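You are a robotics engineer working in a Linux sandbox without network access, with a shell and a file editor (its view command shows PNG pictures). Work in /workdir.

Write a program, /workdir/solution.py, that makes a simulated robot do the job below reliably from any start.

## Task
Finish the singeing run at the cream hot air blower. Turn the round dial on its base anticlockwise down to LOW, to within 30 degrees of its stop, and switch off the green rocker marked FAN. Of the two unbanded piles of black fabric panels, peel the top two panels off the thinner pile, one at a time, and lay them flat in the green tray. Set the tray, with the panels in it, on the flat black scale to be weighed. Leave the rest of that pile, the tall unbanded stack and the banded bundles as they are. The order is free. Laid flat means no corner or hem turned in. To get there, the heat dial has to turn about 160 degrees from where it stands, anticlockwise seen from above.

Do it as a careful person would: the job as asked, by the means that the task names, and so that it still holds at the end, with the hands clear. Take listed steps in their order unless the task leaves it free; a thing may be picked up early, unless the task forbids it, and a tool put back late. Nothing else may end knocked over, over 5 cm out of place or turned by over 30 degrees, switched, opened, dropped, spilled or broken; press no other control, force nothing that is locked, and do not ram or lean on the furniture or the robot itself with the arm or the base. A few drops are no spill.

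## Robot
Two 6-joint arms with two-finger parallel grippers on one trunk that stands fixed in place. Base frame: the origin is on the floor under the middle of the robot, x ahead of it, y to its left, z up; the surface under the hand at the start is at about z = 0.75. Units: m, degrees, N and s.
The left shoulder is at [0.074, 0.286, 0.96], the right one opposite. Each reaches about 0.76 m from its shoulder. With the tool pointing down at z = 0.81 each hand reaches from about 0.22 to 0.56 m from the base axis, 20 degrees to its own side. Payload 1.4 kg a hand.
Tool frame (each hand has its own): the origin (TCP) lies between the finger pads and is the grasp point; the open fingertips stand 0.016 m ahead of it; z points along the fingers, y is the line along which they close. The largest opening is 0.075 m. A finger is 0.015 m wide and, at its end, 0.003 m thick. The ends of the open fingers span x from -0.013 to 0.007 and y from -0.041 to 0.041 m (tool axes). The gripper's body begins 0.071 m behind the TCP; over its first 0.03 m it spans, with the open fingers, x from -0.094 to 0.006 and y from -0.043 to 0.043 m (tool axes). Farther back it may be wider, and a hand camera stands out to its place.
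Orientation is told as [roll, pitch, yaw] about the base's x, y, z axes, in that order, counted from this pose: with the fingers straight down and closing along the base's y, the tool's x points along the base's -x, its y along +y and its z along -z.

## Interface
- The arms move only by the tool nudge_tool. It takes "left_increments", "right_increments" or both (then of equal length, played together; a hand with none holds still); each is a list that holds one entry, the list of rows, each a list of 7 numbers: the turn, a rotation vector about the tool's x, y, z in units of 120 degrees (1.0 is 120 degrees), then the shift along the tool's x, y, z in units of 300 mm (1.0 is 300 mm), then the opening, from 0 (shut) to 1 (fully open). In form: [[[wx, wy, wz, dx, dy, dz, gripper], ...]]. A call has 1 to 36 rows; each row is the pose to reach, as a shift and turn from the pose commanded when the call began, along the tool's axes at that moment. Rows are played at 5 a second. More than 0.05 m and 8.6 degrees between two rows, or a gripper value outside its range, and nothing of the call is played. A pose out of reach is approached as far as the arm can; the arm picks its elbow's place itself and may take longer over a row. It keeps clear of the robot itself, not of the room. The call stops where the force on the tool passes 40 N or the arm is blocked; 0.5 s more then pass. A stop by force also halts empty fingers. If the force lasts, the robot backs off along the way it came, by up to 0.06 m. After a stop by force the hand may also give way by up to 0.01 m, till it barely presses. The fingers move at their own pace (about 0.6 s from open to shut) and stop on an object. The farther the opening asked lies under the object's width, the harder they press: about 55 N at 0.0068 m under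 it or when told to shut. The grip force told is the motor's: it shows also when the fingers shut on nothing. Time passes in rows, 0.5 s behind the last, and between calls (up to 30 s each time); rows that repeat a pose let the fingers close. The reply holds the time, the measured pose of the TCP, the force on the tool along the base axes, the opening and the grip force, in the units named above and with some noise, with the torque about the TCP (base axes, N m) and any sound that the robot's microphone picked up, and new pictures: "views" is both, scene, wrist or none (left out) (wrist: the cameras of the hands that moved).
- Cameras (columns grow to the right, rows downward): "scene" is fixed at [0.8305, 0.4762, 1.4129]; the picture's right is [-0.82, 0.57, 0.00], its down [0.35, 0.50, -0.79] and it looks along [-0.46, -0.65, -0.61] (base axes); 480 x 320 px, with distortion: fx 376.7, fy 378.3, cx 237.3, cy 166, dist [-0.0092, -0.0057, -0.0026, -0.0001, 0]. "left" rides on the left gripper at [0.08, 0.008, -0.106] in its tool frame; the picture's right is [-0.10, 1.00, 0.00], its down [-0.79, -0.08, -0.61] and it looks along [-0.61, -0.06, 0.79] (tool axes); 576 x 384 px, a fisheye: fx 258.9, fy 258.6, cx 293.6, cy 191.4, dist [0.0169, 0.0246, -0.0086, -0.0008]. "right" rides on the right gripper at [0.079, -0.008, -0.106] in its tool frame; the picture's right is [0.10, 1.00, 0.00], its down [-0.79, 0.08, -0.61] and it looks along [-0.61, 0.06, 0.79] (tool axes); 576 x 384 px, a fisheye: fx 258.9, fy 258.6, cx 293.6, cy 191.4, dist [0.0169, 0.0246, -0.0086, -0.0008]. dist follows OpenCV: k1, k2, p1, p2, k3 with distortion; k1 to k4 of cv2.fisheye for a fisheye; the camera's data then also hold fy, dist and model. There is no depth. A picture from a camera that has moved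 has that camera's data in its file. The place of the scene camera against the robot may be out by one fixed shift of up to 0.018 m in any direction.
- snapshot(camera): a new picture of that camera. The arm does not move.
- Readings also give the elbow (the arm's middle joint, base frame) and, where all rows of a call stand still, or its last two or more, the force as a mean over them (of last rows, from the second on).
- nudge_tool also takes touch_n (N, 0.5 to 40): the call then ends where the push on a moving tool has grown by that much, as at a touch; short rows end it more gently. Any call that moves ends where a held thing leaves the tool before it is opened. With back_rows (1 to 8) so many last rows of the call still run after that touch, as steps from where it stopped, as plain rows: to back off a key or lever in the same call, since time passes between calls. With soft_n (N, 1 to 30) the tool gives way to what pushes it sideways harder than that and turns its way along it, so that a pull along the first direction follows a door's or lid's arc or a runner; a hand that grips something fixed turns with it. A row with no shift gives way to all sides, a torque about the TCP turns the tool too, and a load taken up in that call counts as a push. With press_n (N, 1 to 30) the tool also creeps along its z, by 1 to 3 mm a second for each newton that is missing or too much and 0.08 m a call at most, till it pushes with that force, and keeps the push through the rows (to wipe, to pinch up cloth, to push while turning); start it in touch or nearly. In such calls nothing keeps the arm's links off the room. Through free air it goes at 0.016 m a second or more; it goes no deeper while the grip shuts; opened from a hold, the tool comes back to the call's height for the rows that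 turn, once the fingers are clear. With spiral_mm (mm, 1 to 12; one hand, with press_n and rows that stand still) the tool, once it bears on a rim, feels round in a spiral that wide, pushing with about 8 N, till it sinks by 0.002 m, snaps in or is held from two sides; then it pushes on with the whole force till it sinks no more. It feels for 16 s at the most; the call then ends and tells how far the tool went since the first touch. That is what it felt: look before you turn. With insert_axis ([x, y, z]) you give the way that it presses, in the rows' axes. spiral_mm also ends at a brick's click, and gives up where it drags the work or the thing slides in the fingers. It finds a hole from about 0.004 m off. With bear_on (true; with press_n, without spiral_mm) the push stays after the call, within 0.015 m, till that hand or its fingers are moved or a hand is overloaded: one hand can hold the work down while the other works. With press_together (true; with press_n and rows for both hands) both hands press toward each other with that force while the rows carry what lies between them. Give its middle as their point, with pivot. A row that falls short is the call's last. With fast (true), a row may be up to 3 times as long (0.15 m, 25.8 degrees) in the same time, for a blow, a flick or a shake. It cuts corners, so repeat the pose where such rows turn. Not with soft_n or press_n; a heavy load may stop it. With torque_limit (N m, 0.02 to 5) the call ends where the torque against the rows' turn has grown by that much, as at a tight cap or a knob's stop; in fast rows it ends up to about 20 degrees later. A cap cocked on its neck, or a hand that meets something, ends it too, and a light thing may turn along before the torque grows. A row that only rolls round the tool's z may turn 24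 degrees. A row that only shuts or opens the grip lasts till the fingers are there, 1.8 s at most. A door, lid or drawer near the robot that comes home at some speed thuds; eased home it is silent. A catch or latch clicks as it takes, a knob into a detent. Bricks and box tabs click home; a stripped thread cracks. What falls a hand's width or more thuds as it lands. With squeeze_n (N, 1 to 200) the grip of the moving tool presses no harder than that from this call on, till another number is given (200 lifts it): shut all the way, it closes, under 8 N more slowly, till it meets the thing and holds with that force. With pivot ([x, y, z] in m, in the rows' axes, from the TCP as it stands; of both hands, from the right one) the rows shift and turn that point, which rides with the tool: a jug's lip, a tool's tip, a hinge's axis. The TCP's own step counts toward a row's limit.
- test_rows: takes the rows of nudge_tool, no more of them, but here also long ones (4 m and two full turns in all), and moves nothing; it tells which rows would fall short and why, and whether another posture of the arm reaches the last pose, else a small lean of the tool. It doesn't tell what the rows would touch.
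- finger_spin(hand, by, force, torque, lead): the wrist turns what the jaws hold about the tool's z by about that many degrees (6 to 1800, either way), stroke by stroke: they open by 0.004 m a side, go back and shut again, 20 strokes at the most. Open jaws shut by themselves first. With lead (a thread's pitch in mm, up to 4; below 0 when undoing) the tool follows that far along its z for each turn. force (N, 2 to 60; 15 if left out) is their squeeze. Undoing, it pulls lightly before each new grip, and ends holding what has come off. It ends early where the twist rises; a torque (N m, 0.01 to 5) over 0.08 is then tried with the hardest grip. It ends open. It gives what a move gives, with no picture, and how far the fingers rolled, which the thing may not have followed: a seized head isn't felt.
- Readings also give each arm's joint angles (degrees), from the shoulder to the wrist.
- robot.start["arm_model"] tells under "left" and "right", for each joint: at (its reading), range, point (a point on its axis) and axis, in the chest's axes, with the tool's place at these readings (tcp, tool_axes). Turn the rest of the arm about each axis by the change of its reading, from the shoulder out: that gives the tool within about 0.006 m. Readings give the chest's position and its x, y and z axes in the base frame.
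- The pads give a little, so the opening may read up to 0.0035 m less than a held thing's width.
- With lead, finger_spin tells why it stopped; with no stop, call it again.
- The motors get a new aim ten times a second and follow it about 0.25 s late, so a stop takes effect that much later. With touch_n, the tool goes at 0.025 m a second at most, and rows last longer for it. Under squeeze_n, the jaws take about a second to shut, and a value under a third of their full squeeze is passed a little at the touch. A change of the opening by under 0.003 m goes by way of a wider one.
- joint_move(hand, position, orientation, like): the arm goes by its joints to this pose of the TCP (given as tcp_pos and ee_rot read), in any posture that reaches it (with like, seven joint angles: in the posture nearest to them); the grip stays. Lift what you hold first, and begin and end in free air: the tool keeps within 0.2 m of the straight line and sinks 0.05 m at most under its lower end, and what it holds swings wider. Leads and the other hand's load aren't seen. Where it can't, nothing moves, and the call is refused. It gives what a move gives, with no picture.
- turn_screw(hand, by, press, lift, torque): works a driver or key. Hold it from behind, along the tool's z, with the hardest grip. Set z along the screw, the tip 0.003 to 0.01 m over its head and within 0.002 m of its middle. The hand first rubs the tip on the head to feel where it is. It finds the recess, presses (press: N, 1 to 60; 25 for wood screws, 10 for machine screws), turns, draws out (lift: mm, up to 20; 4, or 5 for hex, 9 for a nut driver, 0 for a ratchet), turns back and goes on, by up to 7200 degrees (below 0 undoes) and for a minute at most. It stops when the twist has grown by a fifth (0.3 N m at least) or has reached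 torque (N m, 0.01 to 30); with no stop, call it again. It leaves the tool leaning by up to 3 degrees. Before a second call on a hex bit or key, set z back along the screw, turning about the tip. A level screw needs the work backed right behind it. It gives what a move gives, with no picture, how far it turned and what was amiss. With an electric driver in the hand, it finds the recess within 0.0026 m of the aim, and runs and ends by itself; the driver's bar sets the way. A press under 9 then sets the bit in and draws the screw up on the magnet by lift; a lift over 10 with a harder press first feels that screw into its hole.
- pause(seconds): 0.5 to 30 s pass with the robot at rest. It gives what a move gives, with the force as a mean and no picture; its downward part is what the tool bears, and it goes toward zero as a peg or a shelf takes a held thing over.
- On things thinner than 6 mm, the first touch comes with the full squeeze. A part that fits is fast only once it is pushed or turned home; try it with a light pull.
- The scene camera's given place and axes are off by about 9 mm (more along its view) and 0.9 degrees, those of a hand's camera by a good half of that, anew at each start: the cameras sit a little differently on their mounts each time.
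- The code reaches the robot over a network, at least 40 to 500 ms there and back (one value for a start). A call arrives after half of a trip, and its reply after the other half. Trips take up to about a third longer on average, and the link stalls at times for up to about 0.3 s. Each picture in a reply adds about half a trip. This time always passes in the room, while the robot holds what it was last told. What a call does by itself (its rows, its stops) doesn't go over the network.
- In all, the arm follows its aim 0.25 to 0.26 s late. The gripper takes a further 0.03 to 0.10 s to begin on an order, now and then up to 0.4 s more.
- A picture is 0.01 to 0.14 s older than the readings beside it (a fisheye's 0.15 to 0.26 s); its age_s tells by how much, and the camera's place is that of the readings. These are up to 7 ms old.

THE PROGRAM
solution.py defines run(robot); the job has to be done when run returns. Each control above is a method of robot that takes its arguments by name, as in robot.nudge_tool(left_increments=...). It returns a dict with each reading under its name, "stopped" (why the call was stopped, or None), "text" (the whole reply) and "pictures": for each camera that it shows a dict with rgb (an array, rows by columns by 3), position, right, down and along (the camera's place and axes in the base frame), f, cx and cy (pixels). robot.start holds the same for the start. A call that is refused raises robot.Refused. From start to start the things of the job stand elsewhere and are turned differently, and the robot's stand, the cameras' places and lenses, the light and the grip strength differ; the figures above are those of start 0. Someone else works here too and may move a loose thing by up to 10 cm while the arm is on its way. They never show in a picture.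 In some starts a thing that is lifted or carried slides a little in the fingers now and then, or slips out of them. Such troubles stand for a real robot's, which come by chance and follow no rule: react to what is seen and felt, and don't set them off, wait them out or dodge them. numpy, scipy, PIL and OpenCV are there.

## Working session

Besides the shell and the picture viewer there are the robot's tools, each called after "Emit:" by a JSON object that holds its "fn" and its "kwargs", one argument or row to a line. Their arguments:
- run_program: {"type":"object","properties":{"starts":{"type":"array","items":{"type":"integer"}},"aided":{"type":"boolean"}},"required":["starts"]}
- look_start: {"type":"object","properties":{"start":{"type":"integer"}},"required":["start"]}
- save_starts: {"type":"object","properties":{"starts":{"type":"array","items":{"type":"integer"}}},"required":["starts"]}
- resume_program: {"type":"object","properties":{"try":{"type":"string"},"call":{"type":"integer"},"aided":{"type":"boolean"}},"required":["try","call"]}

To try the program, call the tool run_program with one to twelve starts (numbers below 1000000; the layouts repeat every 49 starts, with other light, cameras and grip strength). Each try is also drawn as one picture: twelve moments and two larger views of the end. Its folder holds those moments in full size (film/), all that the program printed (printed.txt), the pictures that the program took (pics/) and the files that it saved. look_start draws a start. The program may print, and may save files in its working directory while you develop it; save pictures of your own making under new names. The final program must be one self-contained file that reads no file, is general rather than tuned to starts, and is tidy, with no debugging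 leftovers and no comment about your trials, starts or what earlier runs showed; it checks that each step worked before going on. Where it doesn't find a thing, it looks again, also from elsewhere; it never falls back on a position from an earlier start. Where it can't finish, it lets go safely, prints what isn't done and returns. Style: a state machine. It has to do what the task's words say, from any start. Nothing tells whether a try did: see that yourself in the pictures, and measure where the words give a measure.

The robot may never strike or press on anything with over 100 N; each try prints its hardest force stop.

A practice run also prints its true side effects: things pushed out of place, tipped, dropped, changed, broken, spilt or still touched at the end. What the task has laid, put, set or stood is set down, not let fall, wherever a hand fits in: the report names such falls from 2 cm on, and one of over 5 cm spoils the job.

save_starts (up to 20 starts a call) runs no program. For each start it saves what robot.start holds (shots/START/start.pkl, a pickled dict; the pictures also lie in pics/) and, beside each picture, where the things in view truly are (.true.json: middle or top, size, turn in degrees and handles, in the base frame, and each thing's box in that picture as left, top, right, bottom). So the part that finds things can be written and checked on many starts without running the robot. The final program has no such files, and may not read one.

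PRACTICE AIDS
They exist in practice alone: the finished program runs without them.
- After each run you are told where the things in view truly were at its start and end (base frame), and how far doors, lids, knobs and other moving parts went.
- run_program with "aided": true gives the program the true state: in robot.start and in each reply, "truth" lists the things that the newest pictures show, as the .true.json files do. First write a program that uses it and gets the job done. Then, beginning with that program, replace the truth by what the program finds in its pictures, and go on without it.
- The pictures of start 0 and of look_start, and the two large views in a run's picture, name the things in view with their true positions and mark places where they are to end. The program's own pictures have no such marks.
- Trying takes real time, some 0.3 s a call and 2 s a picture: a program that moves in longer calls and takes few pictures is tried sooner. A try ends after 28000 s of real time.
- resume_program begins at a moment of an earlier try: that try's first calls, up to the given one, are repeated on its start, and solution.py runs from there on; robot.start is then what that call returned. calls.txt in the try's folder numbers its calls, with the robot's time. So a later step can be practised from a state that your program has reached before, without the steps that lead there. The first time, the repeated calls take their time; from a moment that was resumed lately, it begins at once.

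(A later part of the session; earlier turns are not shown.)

View /workdir/runs/036_start1013/film.png

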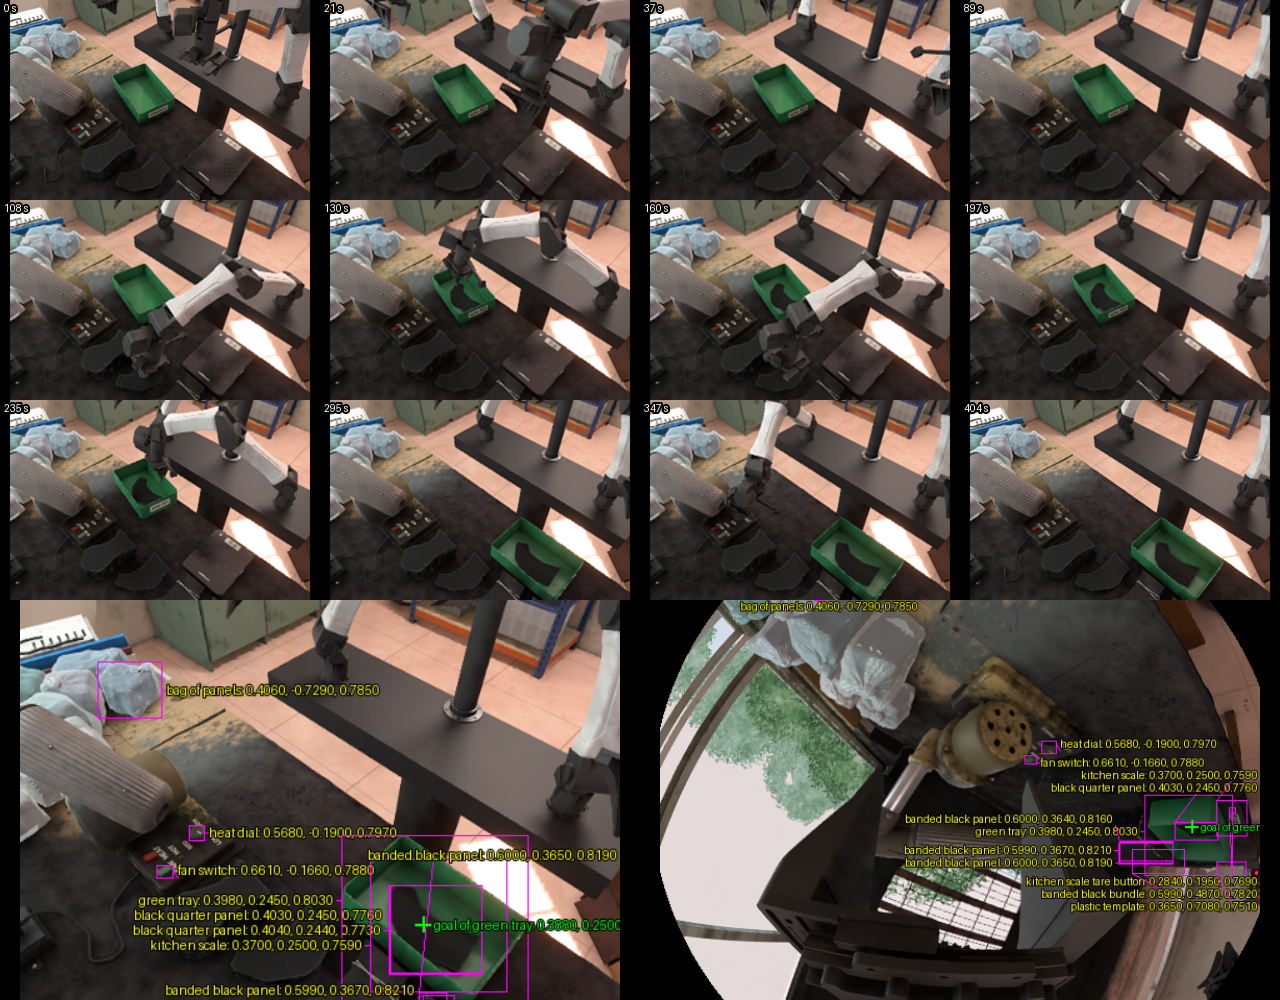

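View /workdir/runs/036_start1010/film.png

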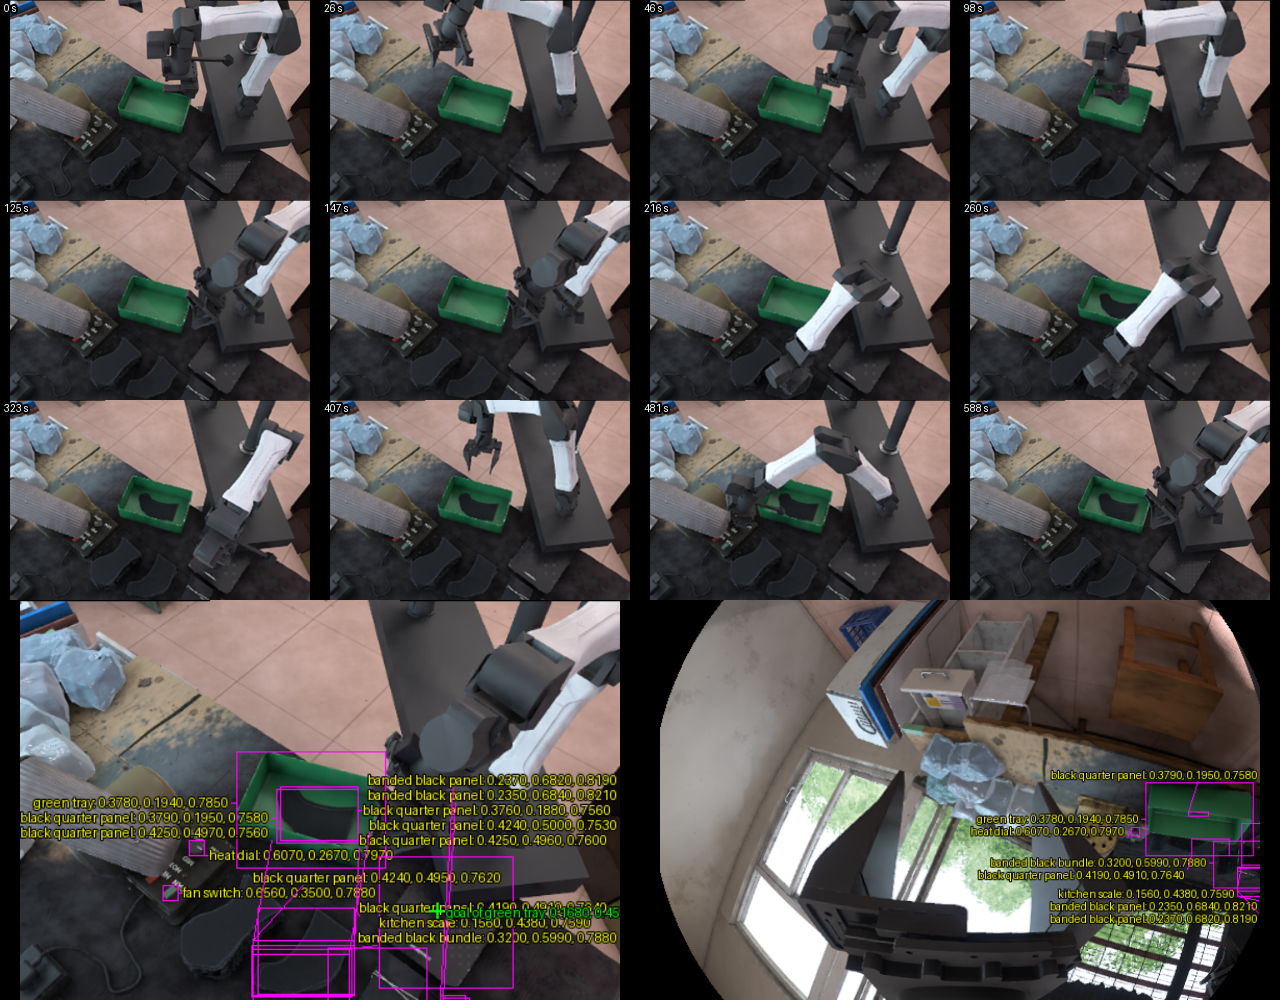

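```bash
cd /workdir; sed -n 1,520p solution.py
```

```text
"""Finish the singeing run at the hot air blower.

A state machine (STATES and Job, at the end of this file) surveys the table, peels two
panels off the thin pile into the tray, carries the tray onto the scale, turns the heat
dial down to LOW and switches the fan off. Each step is checked in new pictures and is
repeated if it did not work.

The survey calibrates both arms and hand cameras from their own pictures, so that all
later poses are true ones. Things are found by matching drawings of their top faces.
"""
import collections
import contextlib
import functools
import itertools

import cv2
import numpy as np
from scipy import fft, ndimage, sparse
from scipy.sparse.csgraph import connected_components
from scipy.spatial.transform import Rotation

# ----------------------------------------------------------------------------
# Poses and the arms' kinematics (metres and degrees)
# ----------------------------------------------------------------------------

SIDES = ("left", "right")
OTHER = {"left": "right", "right": "left"}
UP = np.array([0.0, 0.0, 1.0])
FINGERS_DOWN = np.diag([-1.0, 1.0, -1.0])
SHOULDER = {"left": np.array([0.06, 0.3, 0.96]), "right": np.array([0.06, -0.3, 0.96])}
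SHOULDER_LINK, UPPER_ARM, FOREARM, WRIST_LINK = 0.02, 0.264, 0.25224, 0.074
FOREARM_CRANK = np.radians(13.76)
WRIST_TO_TCP = np.array([0.044, 0.0, 0.1663])
BEAM_MIDDLE, BEAM_HALF = np.array([0.04, 0.0, 0.822]), np.array([0.123, 0.433, 0.038])
FULL_GAP = 0.075
TIP = 0.016
TABLE_HEIGHT = 0.75


def spin(axis, degrees):
    """Rotation matrix about named base axes."""
    return Rotation.from_euler(axis, degrees, degrees=True).as_matrix()


def from_rotvec(vector):
    return cv2.Rodrigues(np.asarray(vector, float))[0]


def rotvec(matrix):
    return Rotation.from_matrix(matrix[:3, :3]).as_rotvec()


def pose(rotation=np.eye(3), position=(0, 0, 0)):
    out = np.eye(4)
    out[:3, :3], out[:3, 3] = rotation, position
    return out


def inverse(frame):
    return pose(frame[:3, :3].T, -frame[:3, :3].T @ frame[:3, 3])


def carry(frame, points):
    """Points given in a frame, told in that frame's parent."""
    return np.asarray(points, float) @ frame[:3, :3].T + frame[:3, 3]


def shifted(frame, shift):
    return pose(frame[:3, :3], frame[:3, 3] + shift)


def level(x, y, z, yaw):
    """An upright frame."""
    return pose(from_rotvec(UP * np.radians(yaw)), (x, y, z))


def bearing(vector):
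    return float(np.degrees(np.arctan2(vector[1], vector[0])))


def towards(degrees):
    return np.array([np.cos(np.radians(degrees)), np.sin(np.radians(degrees)), 0.0])


def wrap(degrees, period=360):
    return (degrees + period / 2) % period - period / 2


def attitude(heading, lean=0, roll=0):
    """Tool axes: the fingers lean from straight down towards the heading, then roll."""
    return (from_rotvec(UP * np.radians(heading)) @ from_rotvec([0, -np.radians(lean), 0])
            @ FINGERS_DOWN @ from_rotvec(UP * np.radians(roll)))


def between(a, b, share):
    turn = from_rotvec(rotvec(a[:3, :3].T @ b[:3, :3]) * share)
    return pose(a[:3, :3] @ turn, a[:3, 3] + share * (b[:3, 3] - a[:3, 3]))


def apart(a, b):
    """Distance and angle between two poses."""
    cosine = (np.sum(a[:3, :3] * b[:3, :3]) - 1) / 2
    return np.linalg.norm(a[:3, 3] - b[:3, 3]), np.degrees(np.arccos(np.clip(cosine, -1, 1)))


def joints_for(side, tool):
    """Joint angles (radians, in the right arm's signs) and the shoulder-to-wrist stretch."""
    x, y, z = tool[:3, :3].T
    wrist = tool[:3, 3] - tool[:3, :3] @ WRIST_TO_TCP - SHOULDER[side]
    swing = np.arctan2(wrist[1], wrist[0])
    out = np.array([np.cos(swing), np.sin(swing), 0])
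    dip = np.arctan2(-z[2], z @ out)
    hinge = np.sin(dip) * out + np.cos(dip) * UP
    far = wrist @ out - SHOULDER_LINK - WRIST_LINK * np.cos(dip)
    high = wrist[2] + WRIST_LINK * np.sin(dip)
    stretch = np.hypot(far, high)
    a, b = UPPER_ARM, FOREARM
    elbow = np.pi + FOREARM_CRANK - np.arccos(np.clip((a * a + b * b - stretch ** 2) / (2 * a * b), -1, 1))
    lift = np.arctan2(far, high) - np.arccos(np.clip((a * a + stretch ** 2 - b * b) / (2 * a * stretch), -1, 1))
    sideways = np.arccos(np.clip(z[1] * out[0] - z[0] * out[1], -1, 1))
    roll = np.arctan2(y @ hinge, -x @ hinge)
    return np.array([swing, lift, elbow, dip - lift - elbow + np.pi / 2, sideways, roll]), stretch


def arm_at(side, joints):
    """The tool's pose, and the places of shoulder, elbow, forearm's end and wrist."""
    swing, lift, elbow, bend, sideways, roll = joints
    out = np.array([np.cos(swing), np.sin(swing), 0])
    across = np.array([-out[1], out[0], 0])

    def pointing(from_up):
        return np.sin(from_up) * out + np.cos(from_up) * UP

    last = lift + elbow + bend
    chain = SHOULDER[side] + np.cumsum([SHOULDER_LINK * out, UPPER_ARM * pointing(lift),
                                        FOREARM * pointing(lift + elbow - FOREARM_CRANK),
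                                        WRIST_LINK * pointing(last)], axis=0)
    z = np.sin(sideways) * pointing(last) + np.cos(sideways) * across
    y = np.sin(sideways) * across - np.cos(sideways) * pointing(last)
    axes = np.column_stack([pointing(last + np.pi / 2), y, z]) @ from_rotvec(UP * roll)
    return pose(axes, chain[3] + axes @ WRIST_TO_TCP), chain


def sag(joints):
    """How far the joints give under the arm's own weight."""
    lift, elbow, bend = joints[1:4]
    arm_lever = UPPER_ARM * np.sin(lift) + FOREARM * np.sin(lift + elbow - FOREARM_CRANK)
    hand_lever = np.sin(lift + elbow + bend)
    return np.radians([0, arm_lever, 0, 0.4 * hand_lever + 0.2 * np.tanh(14 * hand_lever), 0, 0])


def true_pose(side, read, errors):
    """Where the tool is when the motors read this pose; errors: six joint offsets and a shift."""
    joints = joints_for(side, read)[0]
    moved = arm_at(side, joints + errors[:6] + sag(joints))[0]
    return shifted(moved @ inverse(arm_at(side, joints)[0]) @ read, errors[6:9])


def read_pose(side, tool, errors):
    """The inverse of true_pose."""
    tool = shifted(tool, -errors[6:9])
    joints = joints_for(side, tool)[0]
    read = joints - errors[:6]
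    return arm_at(side, read - sag(read - sag(read)))[0] @ inverse(arm_at(side, joints)[0]) @ tool


# ----------------------------------------------------------------------------
# Pictures, and calibration of the arms and hand cameras from the pictures
# ----------------------------------------------------------------------------

class View:
    """A picture with its camera."""

    def __init__(self, picture, side=None, read=None, errors=None, gap=FULL_GAP):
        self.rgb = picture["rgb"]
        self.side, self.read = side, read
        self.fisheye = picture.get("model") == "fisheye"
        self.focal = np.array([picture["f"], picture.get("fy", picture["f"])])
        self.centre = np.array([picture["cx"], picture["cy"]])
        self.dist = np.array(picture.get("dist", np.zeros(5)), float)
        u, _, v = np.linalg.svd(np.column_stack([picture["right"], picture["down"], picture["along"]]))
        self.given = pose(u @ v, picture["position"])
        self.camera = self.given if side is None else self.placed(errors)
        self.clear = self._clear_of_hand(gap)

    def placed(self, errors):
        """The camera's pose; errors: those of true_pose, then the turn and shift of the mount."""
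        return (true_pose(self.side, self.read, errors) @ inverse(self.read) @ self.given
                @ pose(from_rotvec(errors[9:12]), errors[12:15]))

    def pixels(self, points, camera=None):
        camera = self.camera if camera is None else camera
        local = (np.asarray(points, float) - camera[:3, 3]) @ camera[:3, :3]
        k = self.dist
        radius = np.hypot(local[..., 0], local[..., 1]) + 1e-12
        angle = np.minimum(np.arctan2(radius, local[..., 2]), 1.5 if self.fisheye else 1.0)
        if self.fisheye:
            bent = angle * np.polyval([k[3], k[2], k[1], k[0], 1], angle ** 2)
        else:
            bent = np.tan(angle) * np.polyval([k[1], k[0], 1], np.tan(angle) ** 2)
        return local[..., :2] * (bent / radius)[..., None] * self.focal + self.centre

    def rays(self, pixels):
        """Unit vectors in the camera's own axes."""
        matrix = np.array([[self.focal[0], 0, self.centre[0]], [0, self.focal[1], self.centre[1]], [0, 0, 1]])
        straighten = cv2.fisheye.undistortPoints if self.fisheye else cv2.undistortPoints
        flat = straighten(np.asarray(pixels, float).reshape(-1, 1, 2), matrix, self.dist).reshape(-1, 2)
        rays = np.column_stack([flat, np.ones(len(flat))])
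        return rays / np.linalg.norm(rays, axis=1, keepdims=True)

    def _clear_of_hand(self, gap):
        """Mask of the pixels that show the room rather than the hand or the lens's rim."""
        mask = np.ones(self.rgb.shape[:2], np.uint8)
        if self.side is None:
            return mask
        rows, columns = np.indices(mask.shape)
        mask[np.hypot(columns - self.centre[0], rows - self.centre[1]) > 1.1 * self.focal[0]] = 0
        parts = [[(x, sign * (gap / 2 + y), z) for x, z, wide in
                  ((0.013, 0.022, 0.01), (-0.015, 0.022, 0.01), (0.012, -0.06, 0.03), (-0.07, -0.06, 0.03))
                  for y in (-0.009, wide)] for sign in (-1, 1)]
        parts.append(list(itertools.product((-0.08, 0.01), (-0.06, 0, 0.06), (-0.06, -0.11))))
        for part in parts:
            outline = self.pixels(carry(self.read, part), self.given).astype(np.int32)
            cv2.fillConvexPoly(mask, cv2.convexHull(outline), 0)
        return mask

    def tones(self):
        """Log brightness, and log of red over green with the grey hand as the neutral."""
        rgb = cv2.GaussianBlur(self.rgb.astype(np.float32), (0, 0), 0.6) + 8
        redness = np.log(rgb[..., 0] / rgb[..., 1])
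        middle = np.s_[:, rgb.shape[1] // 4:-rgb.shape[1] // 4]
        return np.dstack([np.log(rgb.mean(axis=2)), redness - np.median(redness[middle][self.clear[middle] == 0])])

    def features(self):
        """Rays and descriptors of the picture's corners and blobs."""
        grey = np.uint8(16 * np.sqrt(cv2.cvtColor(self.rgb, cv2.COLOR_RGB2GRAY).astype(np.float32)))
        keys, words = cv2.SIFT_create(1800, contrastThreshold=0.014).detectAndCompute(grey, self.clear)
        if not keys:
            return np.zeros((0, 3)), np.zeros((0, 128), np.float32)
        return self.rays(np.array([key.pt for key in keys]) - 0.25), np.sqrt(words / words.sum(axis=1, keepdims=True))


def matches(one, other):
    """Indices of the features that two views share."""
    (rays_a, words_a), (rays_b, words_b) = one.features, other.features
    none = np.zeros((2, 0), int)
    if min(len(rays_a), len(rays_b)) < 20:
        return none
    alike = words_a @ words_b.T
    a, b = np.arange(len(alike)), alike.argmax(axis=1)
    best, mutual = alike[a, b], alike.argmax(axis=0)[b] == a
    alike[a, b] = 0
    baseline = other.camera[:3, 3] - one.camera[:3, 3]
    off_plane = np.cross(rays_a @ one.camera[:3, :3].T, rays_b[b] @ other.camera[:3, :3].T) @ baseline
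    good = (mutual & (1 - best < 0.6 * (1 - alike.max(axis=1)))
            & (np.abs(off_plane) < 0.15 * np.linalg.norm(baseline) + 0.003))
    a, b = a[good], b[good]
    if len(a) < 16:
        return none
    agree = cv2.findEssentialMat(rays_a[a, :2] / rays_a[a, 2:], rays_b[b, :2] / rays_b[b, 2:],
                                 np.eye(3), cv2.USAC_DEFAULT, 0.99, 0.005)[1]
    return none if agree is None or agree.sum() < 13 else np.array([a, b])[:, agree[:, 0] > 0]


def feature_tracks(views):
    """For every sighting of a point seen three times or more: its view, its point and its ray."""
    counts = [len(view.features[0]) for view in views]
    first = np.concatenate([[0], np.cumsum(counts)])
    links = np.hstack([matches(views[i], views[j]) + first[[i, j], None]
                       for i, j in itertools.combinations(range(len(views)), 2)])
    graph = sparse.coo_matrix((np.ones(links.shape[1]), tuple(links)), shape=(first[-1], first[-1]))
    point = connected_components(graph, directed=False)[1]
    owner = np.repeat(np.arange(len(views)), counts)
    sightings = np.zeros((point.max() + 1, len(views)), int)
    np.add.at(sightings, (point, owner), 1)
    keep = ((sightings.sum(axis=1) >= 3) & (sightings.max(axis=1) == 1))[point]
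    rays = np.vstack([view.features[0] for view in views])
    return owner[keep], np.unique(point[keep], return_inverse=True)[1], rays[keep]


def summed(index, values, size):
    out = np.zeros((size,) + values.shape[1:])
    np.add.at(out, index, values)
    return out


def calibrate(views, errors):
    """Bundle adjustment of joint offsets, camera mounts and each view's joint play.

    Updates the arms' errors and the views' cameras. Returns how many sightings of
    well-located points agree with the result, for the side that has fewer.
    """
    owner, point, seen = feature_tracks(views)
    if len(owner) < 100:
        return 0
    n, m = len(views), point.max() + 1
    spread = np.concatenate([np.radians([0.5, 0.5, 0.5, 2.5, 2, 2]), [0.004] * 3,
                             np.radians([0.4] * 3), [0.003, 0.003, 0.006]] * 2
                            + [np.radians([0.12, 0.05, 0.05, 0.12, 0.15, 0.12])] * n)
    used = [np.r_[15 * SIDES.index(view.side) + np.arange(15), 30 + 6 * k + np.arange(6)]
            for k, view in enumerate(views)]
    unknowns, weight = np.zeros(len(spread)), np.ones(len(owner))

    def centred(side, own):
        """The readings are about right in the middle of the reach, whatever the joints' offsets."""
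        middle = pose(FINGERS_DOWN, SHOULDER[side] * [1, 0.7, 1] + [0.32, 0, -0.15])
        drift = true_pose(side, middle, np.r_[own[:6], 0, 0, 0])[:3, 3] - middle[:3, 3]
        return np.r_[own[:6], own[6:9] - drift, own[9:15]]

    def place(view, own):
        return view.placed(centred(view.side, own) + np.r_[own[15:], np.zeros(9)])

    for tolerance in (0.05, 0.03, 0.02, 0.01, 0.006, 0.004, 0.003, 0.002, 0.002, 0.002, 0.002):
        cameras = np.array([place(view, unknowns[own]) for view, own in zip(views, used)])
        slopes = np.zeros((n, 6, len(unknowns)))
        for k, (view, own) in enumerate(zip(views, used)):
            for column, nudge in zip(own, 1e-6 * np.eye(21)):
                moved = inverse(cameras[k]) @ place(view, unknowns[own] + nudge)
                slopes[k, :, column] = 1e6 * moved[[2, 0, 1, 0, 1, 2], [1, 2, 0, 3, 3, 3]]
        slopes = slopes.reshape(6 * n, -1)
        axes, origin = cameras[owner, :3, :3], cameras[owner, :3, 3]
        world = np.einsum("nij,nj->ni", axes, seen)
        sideways = np.eye(3) - world[:, :, None] * world[:, None]
        pull = weight
        for _ in range(3):
            normal = summed(point, sideways * pull[:, None, None], m) + 1e-9 * np.eye(3)
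            right = summed(point, sideways @ origin[..., None] * pull[:, None, None], m)
            cloud = np.linalg.solve(normal, right)[..., 0]
            local = np.einsum("nji,nj->ni", axes, cloud[point] - origin)
            depth = np.linalg.norm(local, axis=1) + 1e-9
            unit = local / depth[:, None]
            error = np.linalg.norm(unit - seen, axis=1)
            weight = 1 / (1 + (error / tolerance) ** 2)
            pull = weight / np.maximum(depth, 0.1) ** 2
        trust = (np.sqrt(weight) * (depth > 0.1) * (error < 0.3) / (0.7 * tolerance))[:, None, None]
        bend = trust * (np.eye(3) - unit[:, :, None] * unit[:, None]) / depth[:, None, None]
        jacobian = np.concatenate([bend @ np.cross(np.eye(3), local[:, None]), -bend,
                                   bend @ axes.transpose(0, 2, 1), trust * (unit - seen)[..., None]], axis=2)
        square = jacobian.transpose(0, 2, 1) @ jacobian
        by_view, by_point = summed(owner, square, n), summed(point, square, m)
        mixed = summed(point * n + owner, square[:, :6, 6:9], m * n).reshape(m, 6 * n, 3)
        reduced = mixed @ np.linalg.inv(by_point[:, 6:9, 6:9] + 1e-6 * np.eye(3))
        curve = sparse.block_diag(by_view[:, :6, :6]).toarray() - np.tensordot(reduced, mixed, ([0, 2], [0, 2]))
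        slope = by_view[:, :6, 9].ravel() - np.einsum("mij,mj->i", reduced, by_point[:, 6:9, 9])
        unknowns -= np.linalg.solve(slopes.T @ curve @ slopes + np.diag(spread ** -2),
                                    slopes.T @ slope + unknowns / spread ** 2)
    for view, own in zip(views, used):
        view.camera = place(view, unknowns[own])
    for side, own in zip(SIDES, unknowns[:30].reshape(2, 15)):
        errors[side] = centred(side, own)
    sides = np.array([view.side for view in views])[owner]
    agree = error < 0.005
    sharp = (summed(point, agree, m) >= 3) & (np.linalg.eigvalsh(normal)[:, 0] > 0.06)
    return min(np.sum(agree & sharp[point] & (sides == side)) for side in SIDES)


# ----------------------------------------------------------------------------
# Finding things: the pictures are laid onto level planes and matched with drawings
# ----------------------------------------------------------------------------

PALE, RED = 2, 3
LIFTS = np.linspace(-0.006, 0.006, 7)


def rounded_box(half_x, half_y, radius):
    return [(x * (half_x - radius), y * (half_y - radius)) + radius * towards(90 * corner + turn)[:2]
            for corner, (x, y) in enumerate(((1, 1), (-1, 1), (-1, -1), (1, -1))) for turn in (0, 30, 60, 90)]


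class Drawing:
    """A thing's top face, in millimetres: its outline and its pale or coloured marks.

    A mark is (channel, weight, x, y, half length, half width).
    """

    def __init__(self, outline, marks=(), edge_weight=1.0):
        self.outline = np.column_stack([outline, np.zeros(len(outline))]) / 1000
        points, normals = [], []
        for a, b in zip(self.outline, np.roll(self.outline, -1, axis=0)):
            count = int(np.linalg.norm(b - a) / 0.001) + 1
            points += list(np.linspace(a, b, count, endpoint=False))
            normals += [bearing(b - a) + 90] * count
        self.rim, self.normals, self.edge_weight = np.array(points), np.radians(normals), edge_weight
        self.marks = [(channel, weight, np.mgrid[x - dx:x + dx + 1, y - dy:y + dy + 1, 0:1].reshape(3, -1).T / 1000)
                      for channel, weight, x, y, dx, dy in marks]
        self.radius = np.linalg.norm(self.outline, axis=1).max() + 0.015

    @functools.lru_cache(maxsize=200)
    def template(self, yaw, step):
        half = int(self.radius / step) + 2
        out = np.zeros((2 * half + 1, 2 * half + 1, 4), np.float32)
        twice = 2 * (self.normals + np.radians(yaw))
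        edges = [(0, self.edge_weight * np.cos(twice), self.rim), (1, self.edge_weight * np.sin(twice), self.rim)]
        for channel, weight, points in edges + self.marks:
            cell, part = np.divmod(carry(level(0, 0, 0, yaw), points)[:, :2] / step + half, 1)
            for corner in itertools.product((0, 1), repeat=2):
                columns, rows = (cell + corner).astype(int).T
                share = np.prod(1 - np.abs(part - corner), axis=1)
                np.add.at(out, (rows, columns, channel), share * weight / len(points))
        return out


PLATE = Drawing([(-49, 52), (115, 52), (115, -52), (-49, -52)], edge_weight=0.2, marks=(
    (PALE, 0.2, -19, 28, 5, 15), (PALE, 0.2, -19, -27, 5, 17), (PALE, 0.2, 72, 24, 5, 14),
    (PALE, 0.2, 72, -21, 5, 19), (PALE, 0.1, 52, -9, 5, 14), (PALE, -0.1, -33, 0, 4, 44),
    (PALE, -0.1, 23, 36, 30, 10), (PALE, -0.1, 23, -36, 30, 10), (PALE, -0.1, 95, 1, 12, 7),
    (RED, 0.3, 95, -22, 12, 7), (RED, -0.3, 95, 24, 12, 7)))
SCALE = Drawing(rounded_box(110, 85, 20), edge_weight=0.8, marks=(
    (PALE, 0.3, -87, 0, 12, 30), (PALE, 0.2, 88, 0, 3, 20), (PALE, -0.2, -66, 0, 5, 30), (PALE, -0.1, 75, 0, 5, 30)))
DISPLAY = Drawing(rounded_box(14, 32, 0.5), edge_weight=0.5, marks=(
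    (PALE, 0.6, 0, 0, 12, 30), (PALE, -0.2, 0, 40, 12, 5), (PALE, -0.2, 0, -40, 12, 5)))
ROCKER = Drawing(rounded_box(11, 6.5, 0.5))
KNOB = Drawing(rounded_box(14, 14, 13), edge_weight=0, marks=(
    (PALE, 1.0, 9, 0, 5, 1), (PALE, -0.4, 7, 6, 4, 2), (PALE, -0.4, 7, -6, 4, 2), (PALE, -0.2, -5, 0, 5, 8)))
TRAY = Drawing(rounded_box(130, 85, 16), edge_weight=0.6, marks=tuple(
    (RED, weight, sign * x, sign * y, dx, dy) for sign in (-1, 1) for weight, x, y, dx, dy in
    ((-0.15, 122, 0, 7, 70), (-0.15, 0, 77, 115, 7), (0.08, 138, 0, 7, 70), (0.08, 0, 93, 115, 7))))
QUARTER_CUT = Drawing([(-81, 38), (-86, -46), (-55, -37.5), (-28, -33), (-5, -34), (22, -39), (32, -45), (47, -63),
                       (54, -66.5), (84, -53), (85, -39), (68, -3), (57, 13), (40, 25), (12, 45), (0, 49.5),
                       (-22, 49), (-50, 40)])
COLLAR_CUT = Drawing([(-77, 53), (-88, -37), (-58, -24), (-28, -27), (-3, -36), (27, -55), (52, -58), (82, -28),
                      (87, -15), (84, 5), (62, 35), (42, 38), (2, 34), (-38, 39)])

Found = collections.namedtuple("Found", "score frame")


def ground(frame, half_x, half_y, step):
    """A grid of points on a frame's own level plane; columns run along its x."""
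    x, y = np.meshgrid(np.arange(-half_x, half_x + 1), np.arange(-half_y, half_y + 1))
    return carry(frame, np.dstack([x, y, 0 * x]) * step)


def laid_flat(view, grid):
    """A view's log brightness and redness at the grid's points, and how well it sees each."""
    pixels = view.pixels(grid).astype(np.float32)
    to_camera = view.camera[:3, 3] - grid
    at_beam = grid + to_camera * (BEAM_MIDDLE[2] + BEAM_HALF[2] - grid[..., 2:]) / to_camera[..., 2:]
    hidden = np.all(np.abs(at_beam - BEAM_MIDDLE) < BEAM_HALF + 0.015, axis=-1)
    sight = (0.3 * to_camera[..., 2] / np.sum(to_camera ** 2, axis=-1)) ** 2
    sight *= cv2.remap(view.clear, pixels, None, cv2.INTER_NEAREST) & ~hidden
    shade, redness = cv2.split(cv2.remap(view.tones, pixels, None, cv2.INTER_LINEAR, borderMode=cv2.BORDER_REPLICATE))
    return shade, redness, sight.astype(np.float32)


def evidence(views, grid, step):
    """What the views agree on in a plane: edges (two channels, by direction), paleness, redness."""
    total, weight = np.zeros(grid.shape[:2] + (4,), np.float32), np.full(grid.shape[:2], 0.05, np.float32)
    for view in views:
        shade, redness, sight = laid_flat(view, grid)
        smooth = max(0.8, 0.0012 / step)
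        dy, dx = np.gradient(cv2.GaussianBlur(shade, (0, 0), smooth) * smooth)
        strength = dx * dx + dy * dy + 0.02 ** 2
        pale = np.tanh((shade - cv2.blur(shade, (int(0.025 / step) * 2 + 1,) * 2)) / 0.4)
        total += sight[..., None] * np.dstack([(dx * dx - dy * dy) / strength, 2 * dx * dy / strength,
                                               pale, np.tanh(redness / 0.4)])
        weight += sight
    return total / weight[..., None]


def best_views(views, point, count):
    grid = ground(pose(position=point), 3, 3, 0.025)
    sights = [laid_flat(view, grid)[2].mean() for view in views]
    return [views[k] for k in np.argsort(sights)[::-1][:count] if sights[k] >= 0.1 * max(sights)]


class Slices:
    """The evidence in level planes at several heights, for a search at every place and turn."""

    STEP = 0.0035

    def __init__(self, views, heights, centre=(0.42, 0), half=(0.55, 0.94)):
        cells = [int(length / self.STEP) for length in half]
        self.heights = np.array(heights)
        self.grid = ground(level(*centre[:2], 0, 0), *cells, self.STEP)
        self.size = [fft.next_fast_len(length + 30, True) for length in self.grid.shape[:2]]
        self.spectra = np.array([self._spectrum(evidence(views, self.grid + z * UP, self.STEP)) for z in heights])

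    def _spectrum(self, image):
        return fft.rfft2(image.transpose(2, 0, 1), self.size)

    def find(self, drawing, count, near=None):
        """The best places for a drawing, at all heights or in the planes near one."""
        chosen = np.s_[:] if near is None else np.abs(self.heights - near) < 0.012
        heights, spectra = self.heights[chosen], self.spectra[chosen]
        rows, columns = self.grid.shape[:2]
        top, yaws = np.zeros((2, len(heights), rows, columns), np.float32)
        for yaw in range(0, 360, 5):
            template = drawing.template(yaw, self.STEP)
            scores = fft.irfft2(np.sum(spectra * self._spectrum(template).conj(), axis=1), self.size)
            scores = np.roll(scores, len(template) // 2, (1, 2))[:, :rows, :columns]
            yaws[scores > top] = yaw
            top = np.maximum(top, scores)
        places = []
        for _ in range(count):
            best = np.unravel_index(top.argmax(), top.shape)
            places.append(Found(top[best], level(*self.grid[best[1:]][:2], heights[best[0]], yaws[best])))
            top[:, np.linalg.norm(self.grid - self.grid[best[1:]], axis=2) < 0.08] = -1
        return places


def refine(views, drawing, frame, lifts=(0,), turns=np.arange(-5, 5.1, 0.5), shift=0.015, step=0.001):
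    """The best fit of a drawing near a frame."""
    views = best_views(views, frame[:3, 3], 6)
    cells = int(shift / step)
    half = len(drawing.template(0, step)) // 2 + cells
    fits = []
    for lift in lifts:
        seen = evidence(views, ground(shifted(frame, UP * lift), half, half, step), step)
        for turn in turns:
            _, score, _, cell = cv2.minMaxLoc(cv2.matchTemplate(seen, drawing.template(turn, step), cv2.TM_CCORR))
            fits.append(Found(score, frame @ level(*(np.array(cell) - cells) * step, lift, turn)))
    return max(fits, key=lambda fit: fit.score)


def search_near(views, drawing, frame):
    """The best fit of a drawing at a frame's height, within a hand's length or so of it."""
    slices = Slices(views, [frame[2, 3]], frame[:3, 3], (0.15 + drawing.radius,) * 2)
    return refine(views, drawing, slices.find(drawing, 1)[0].frame)
```

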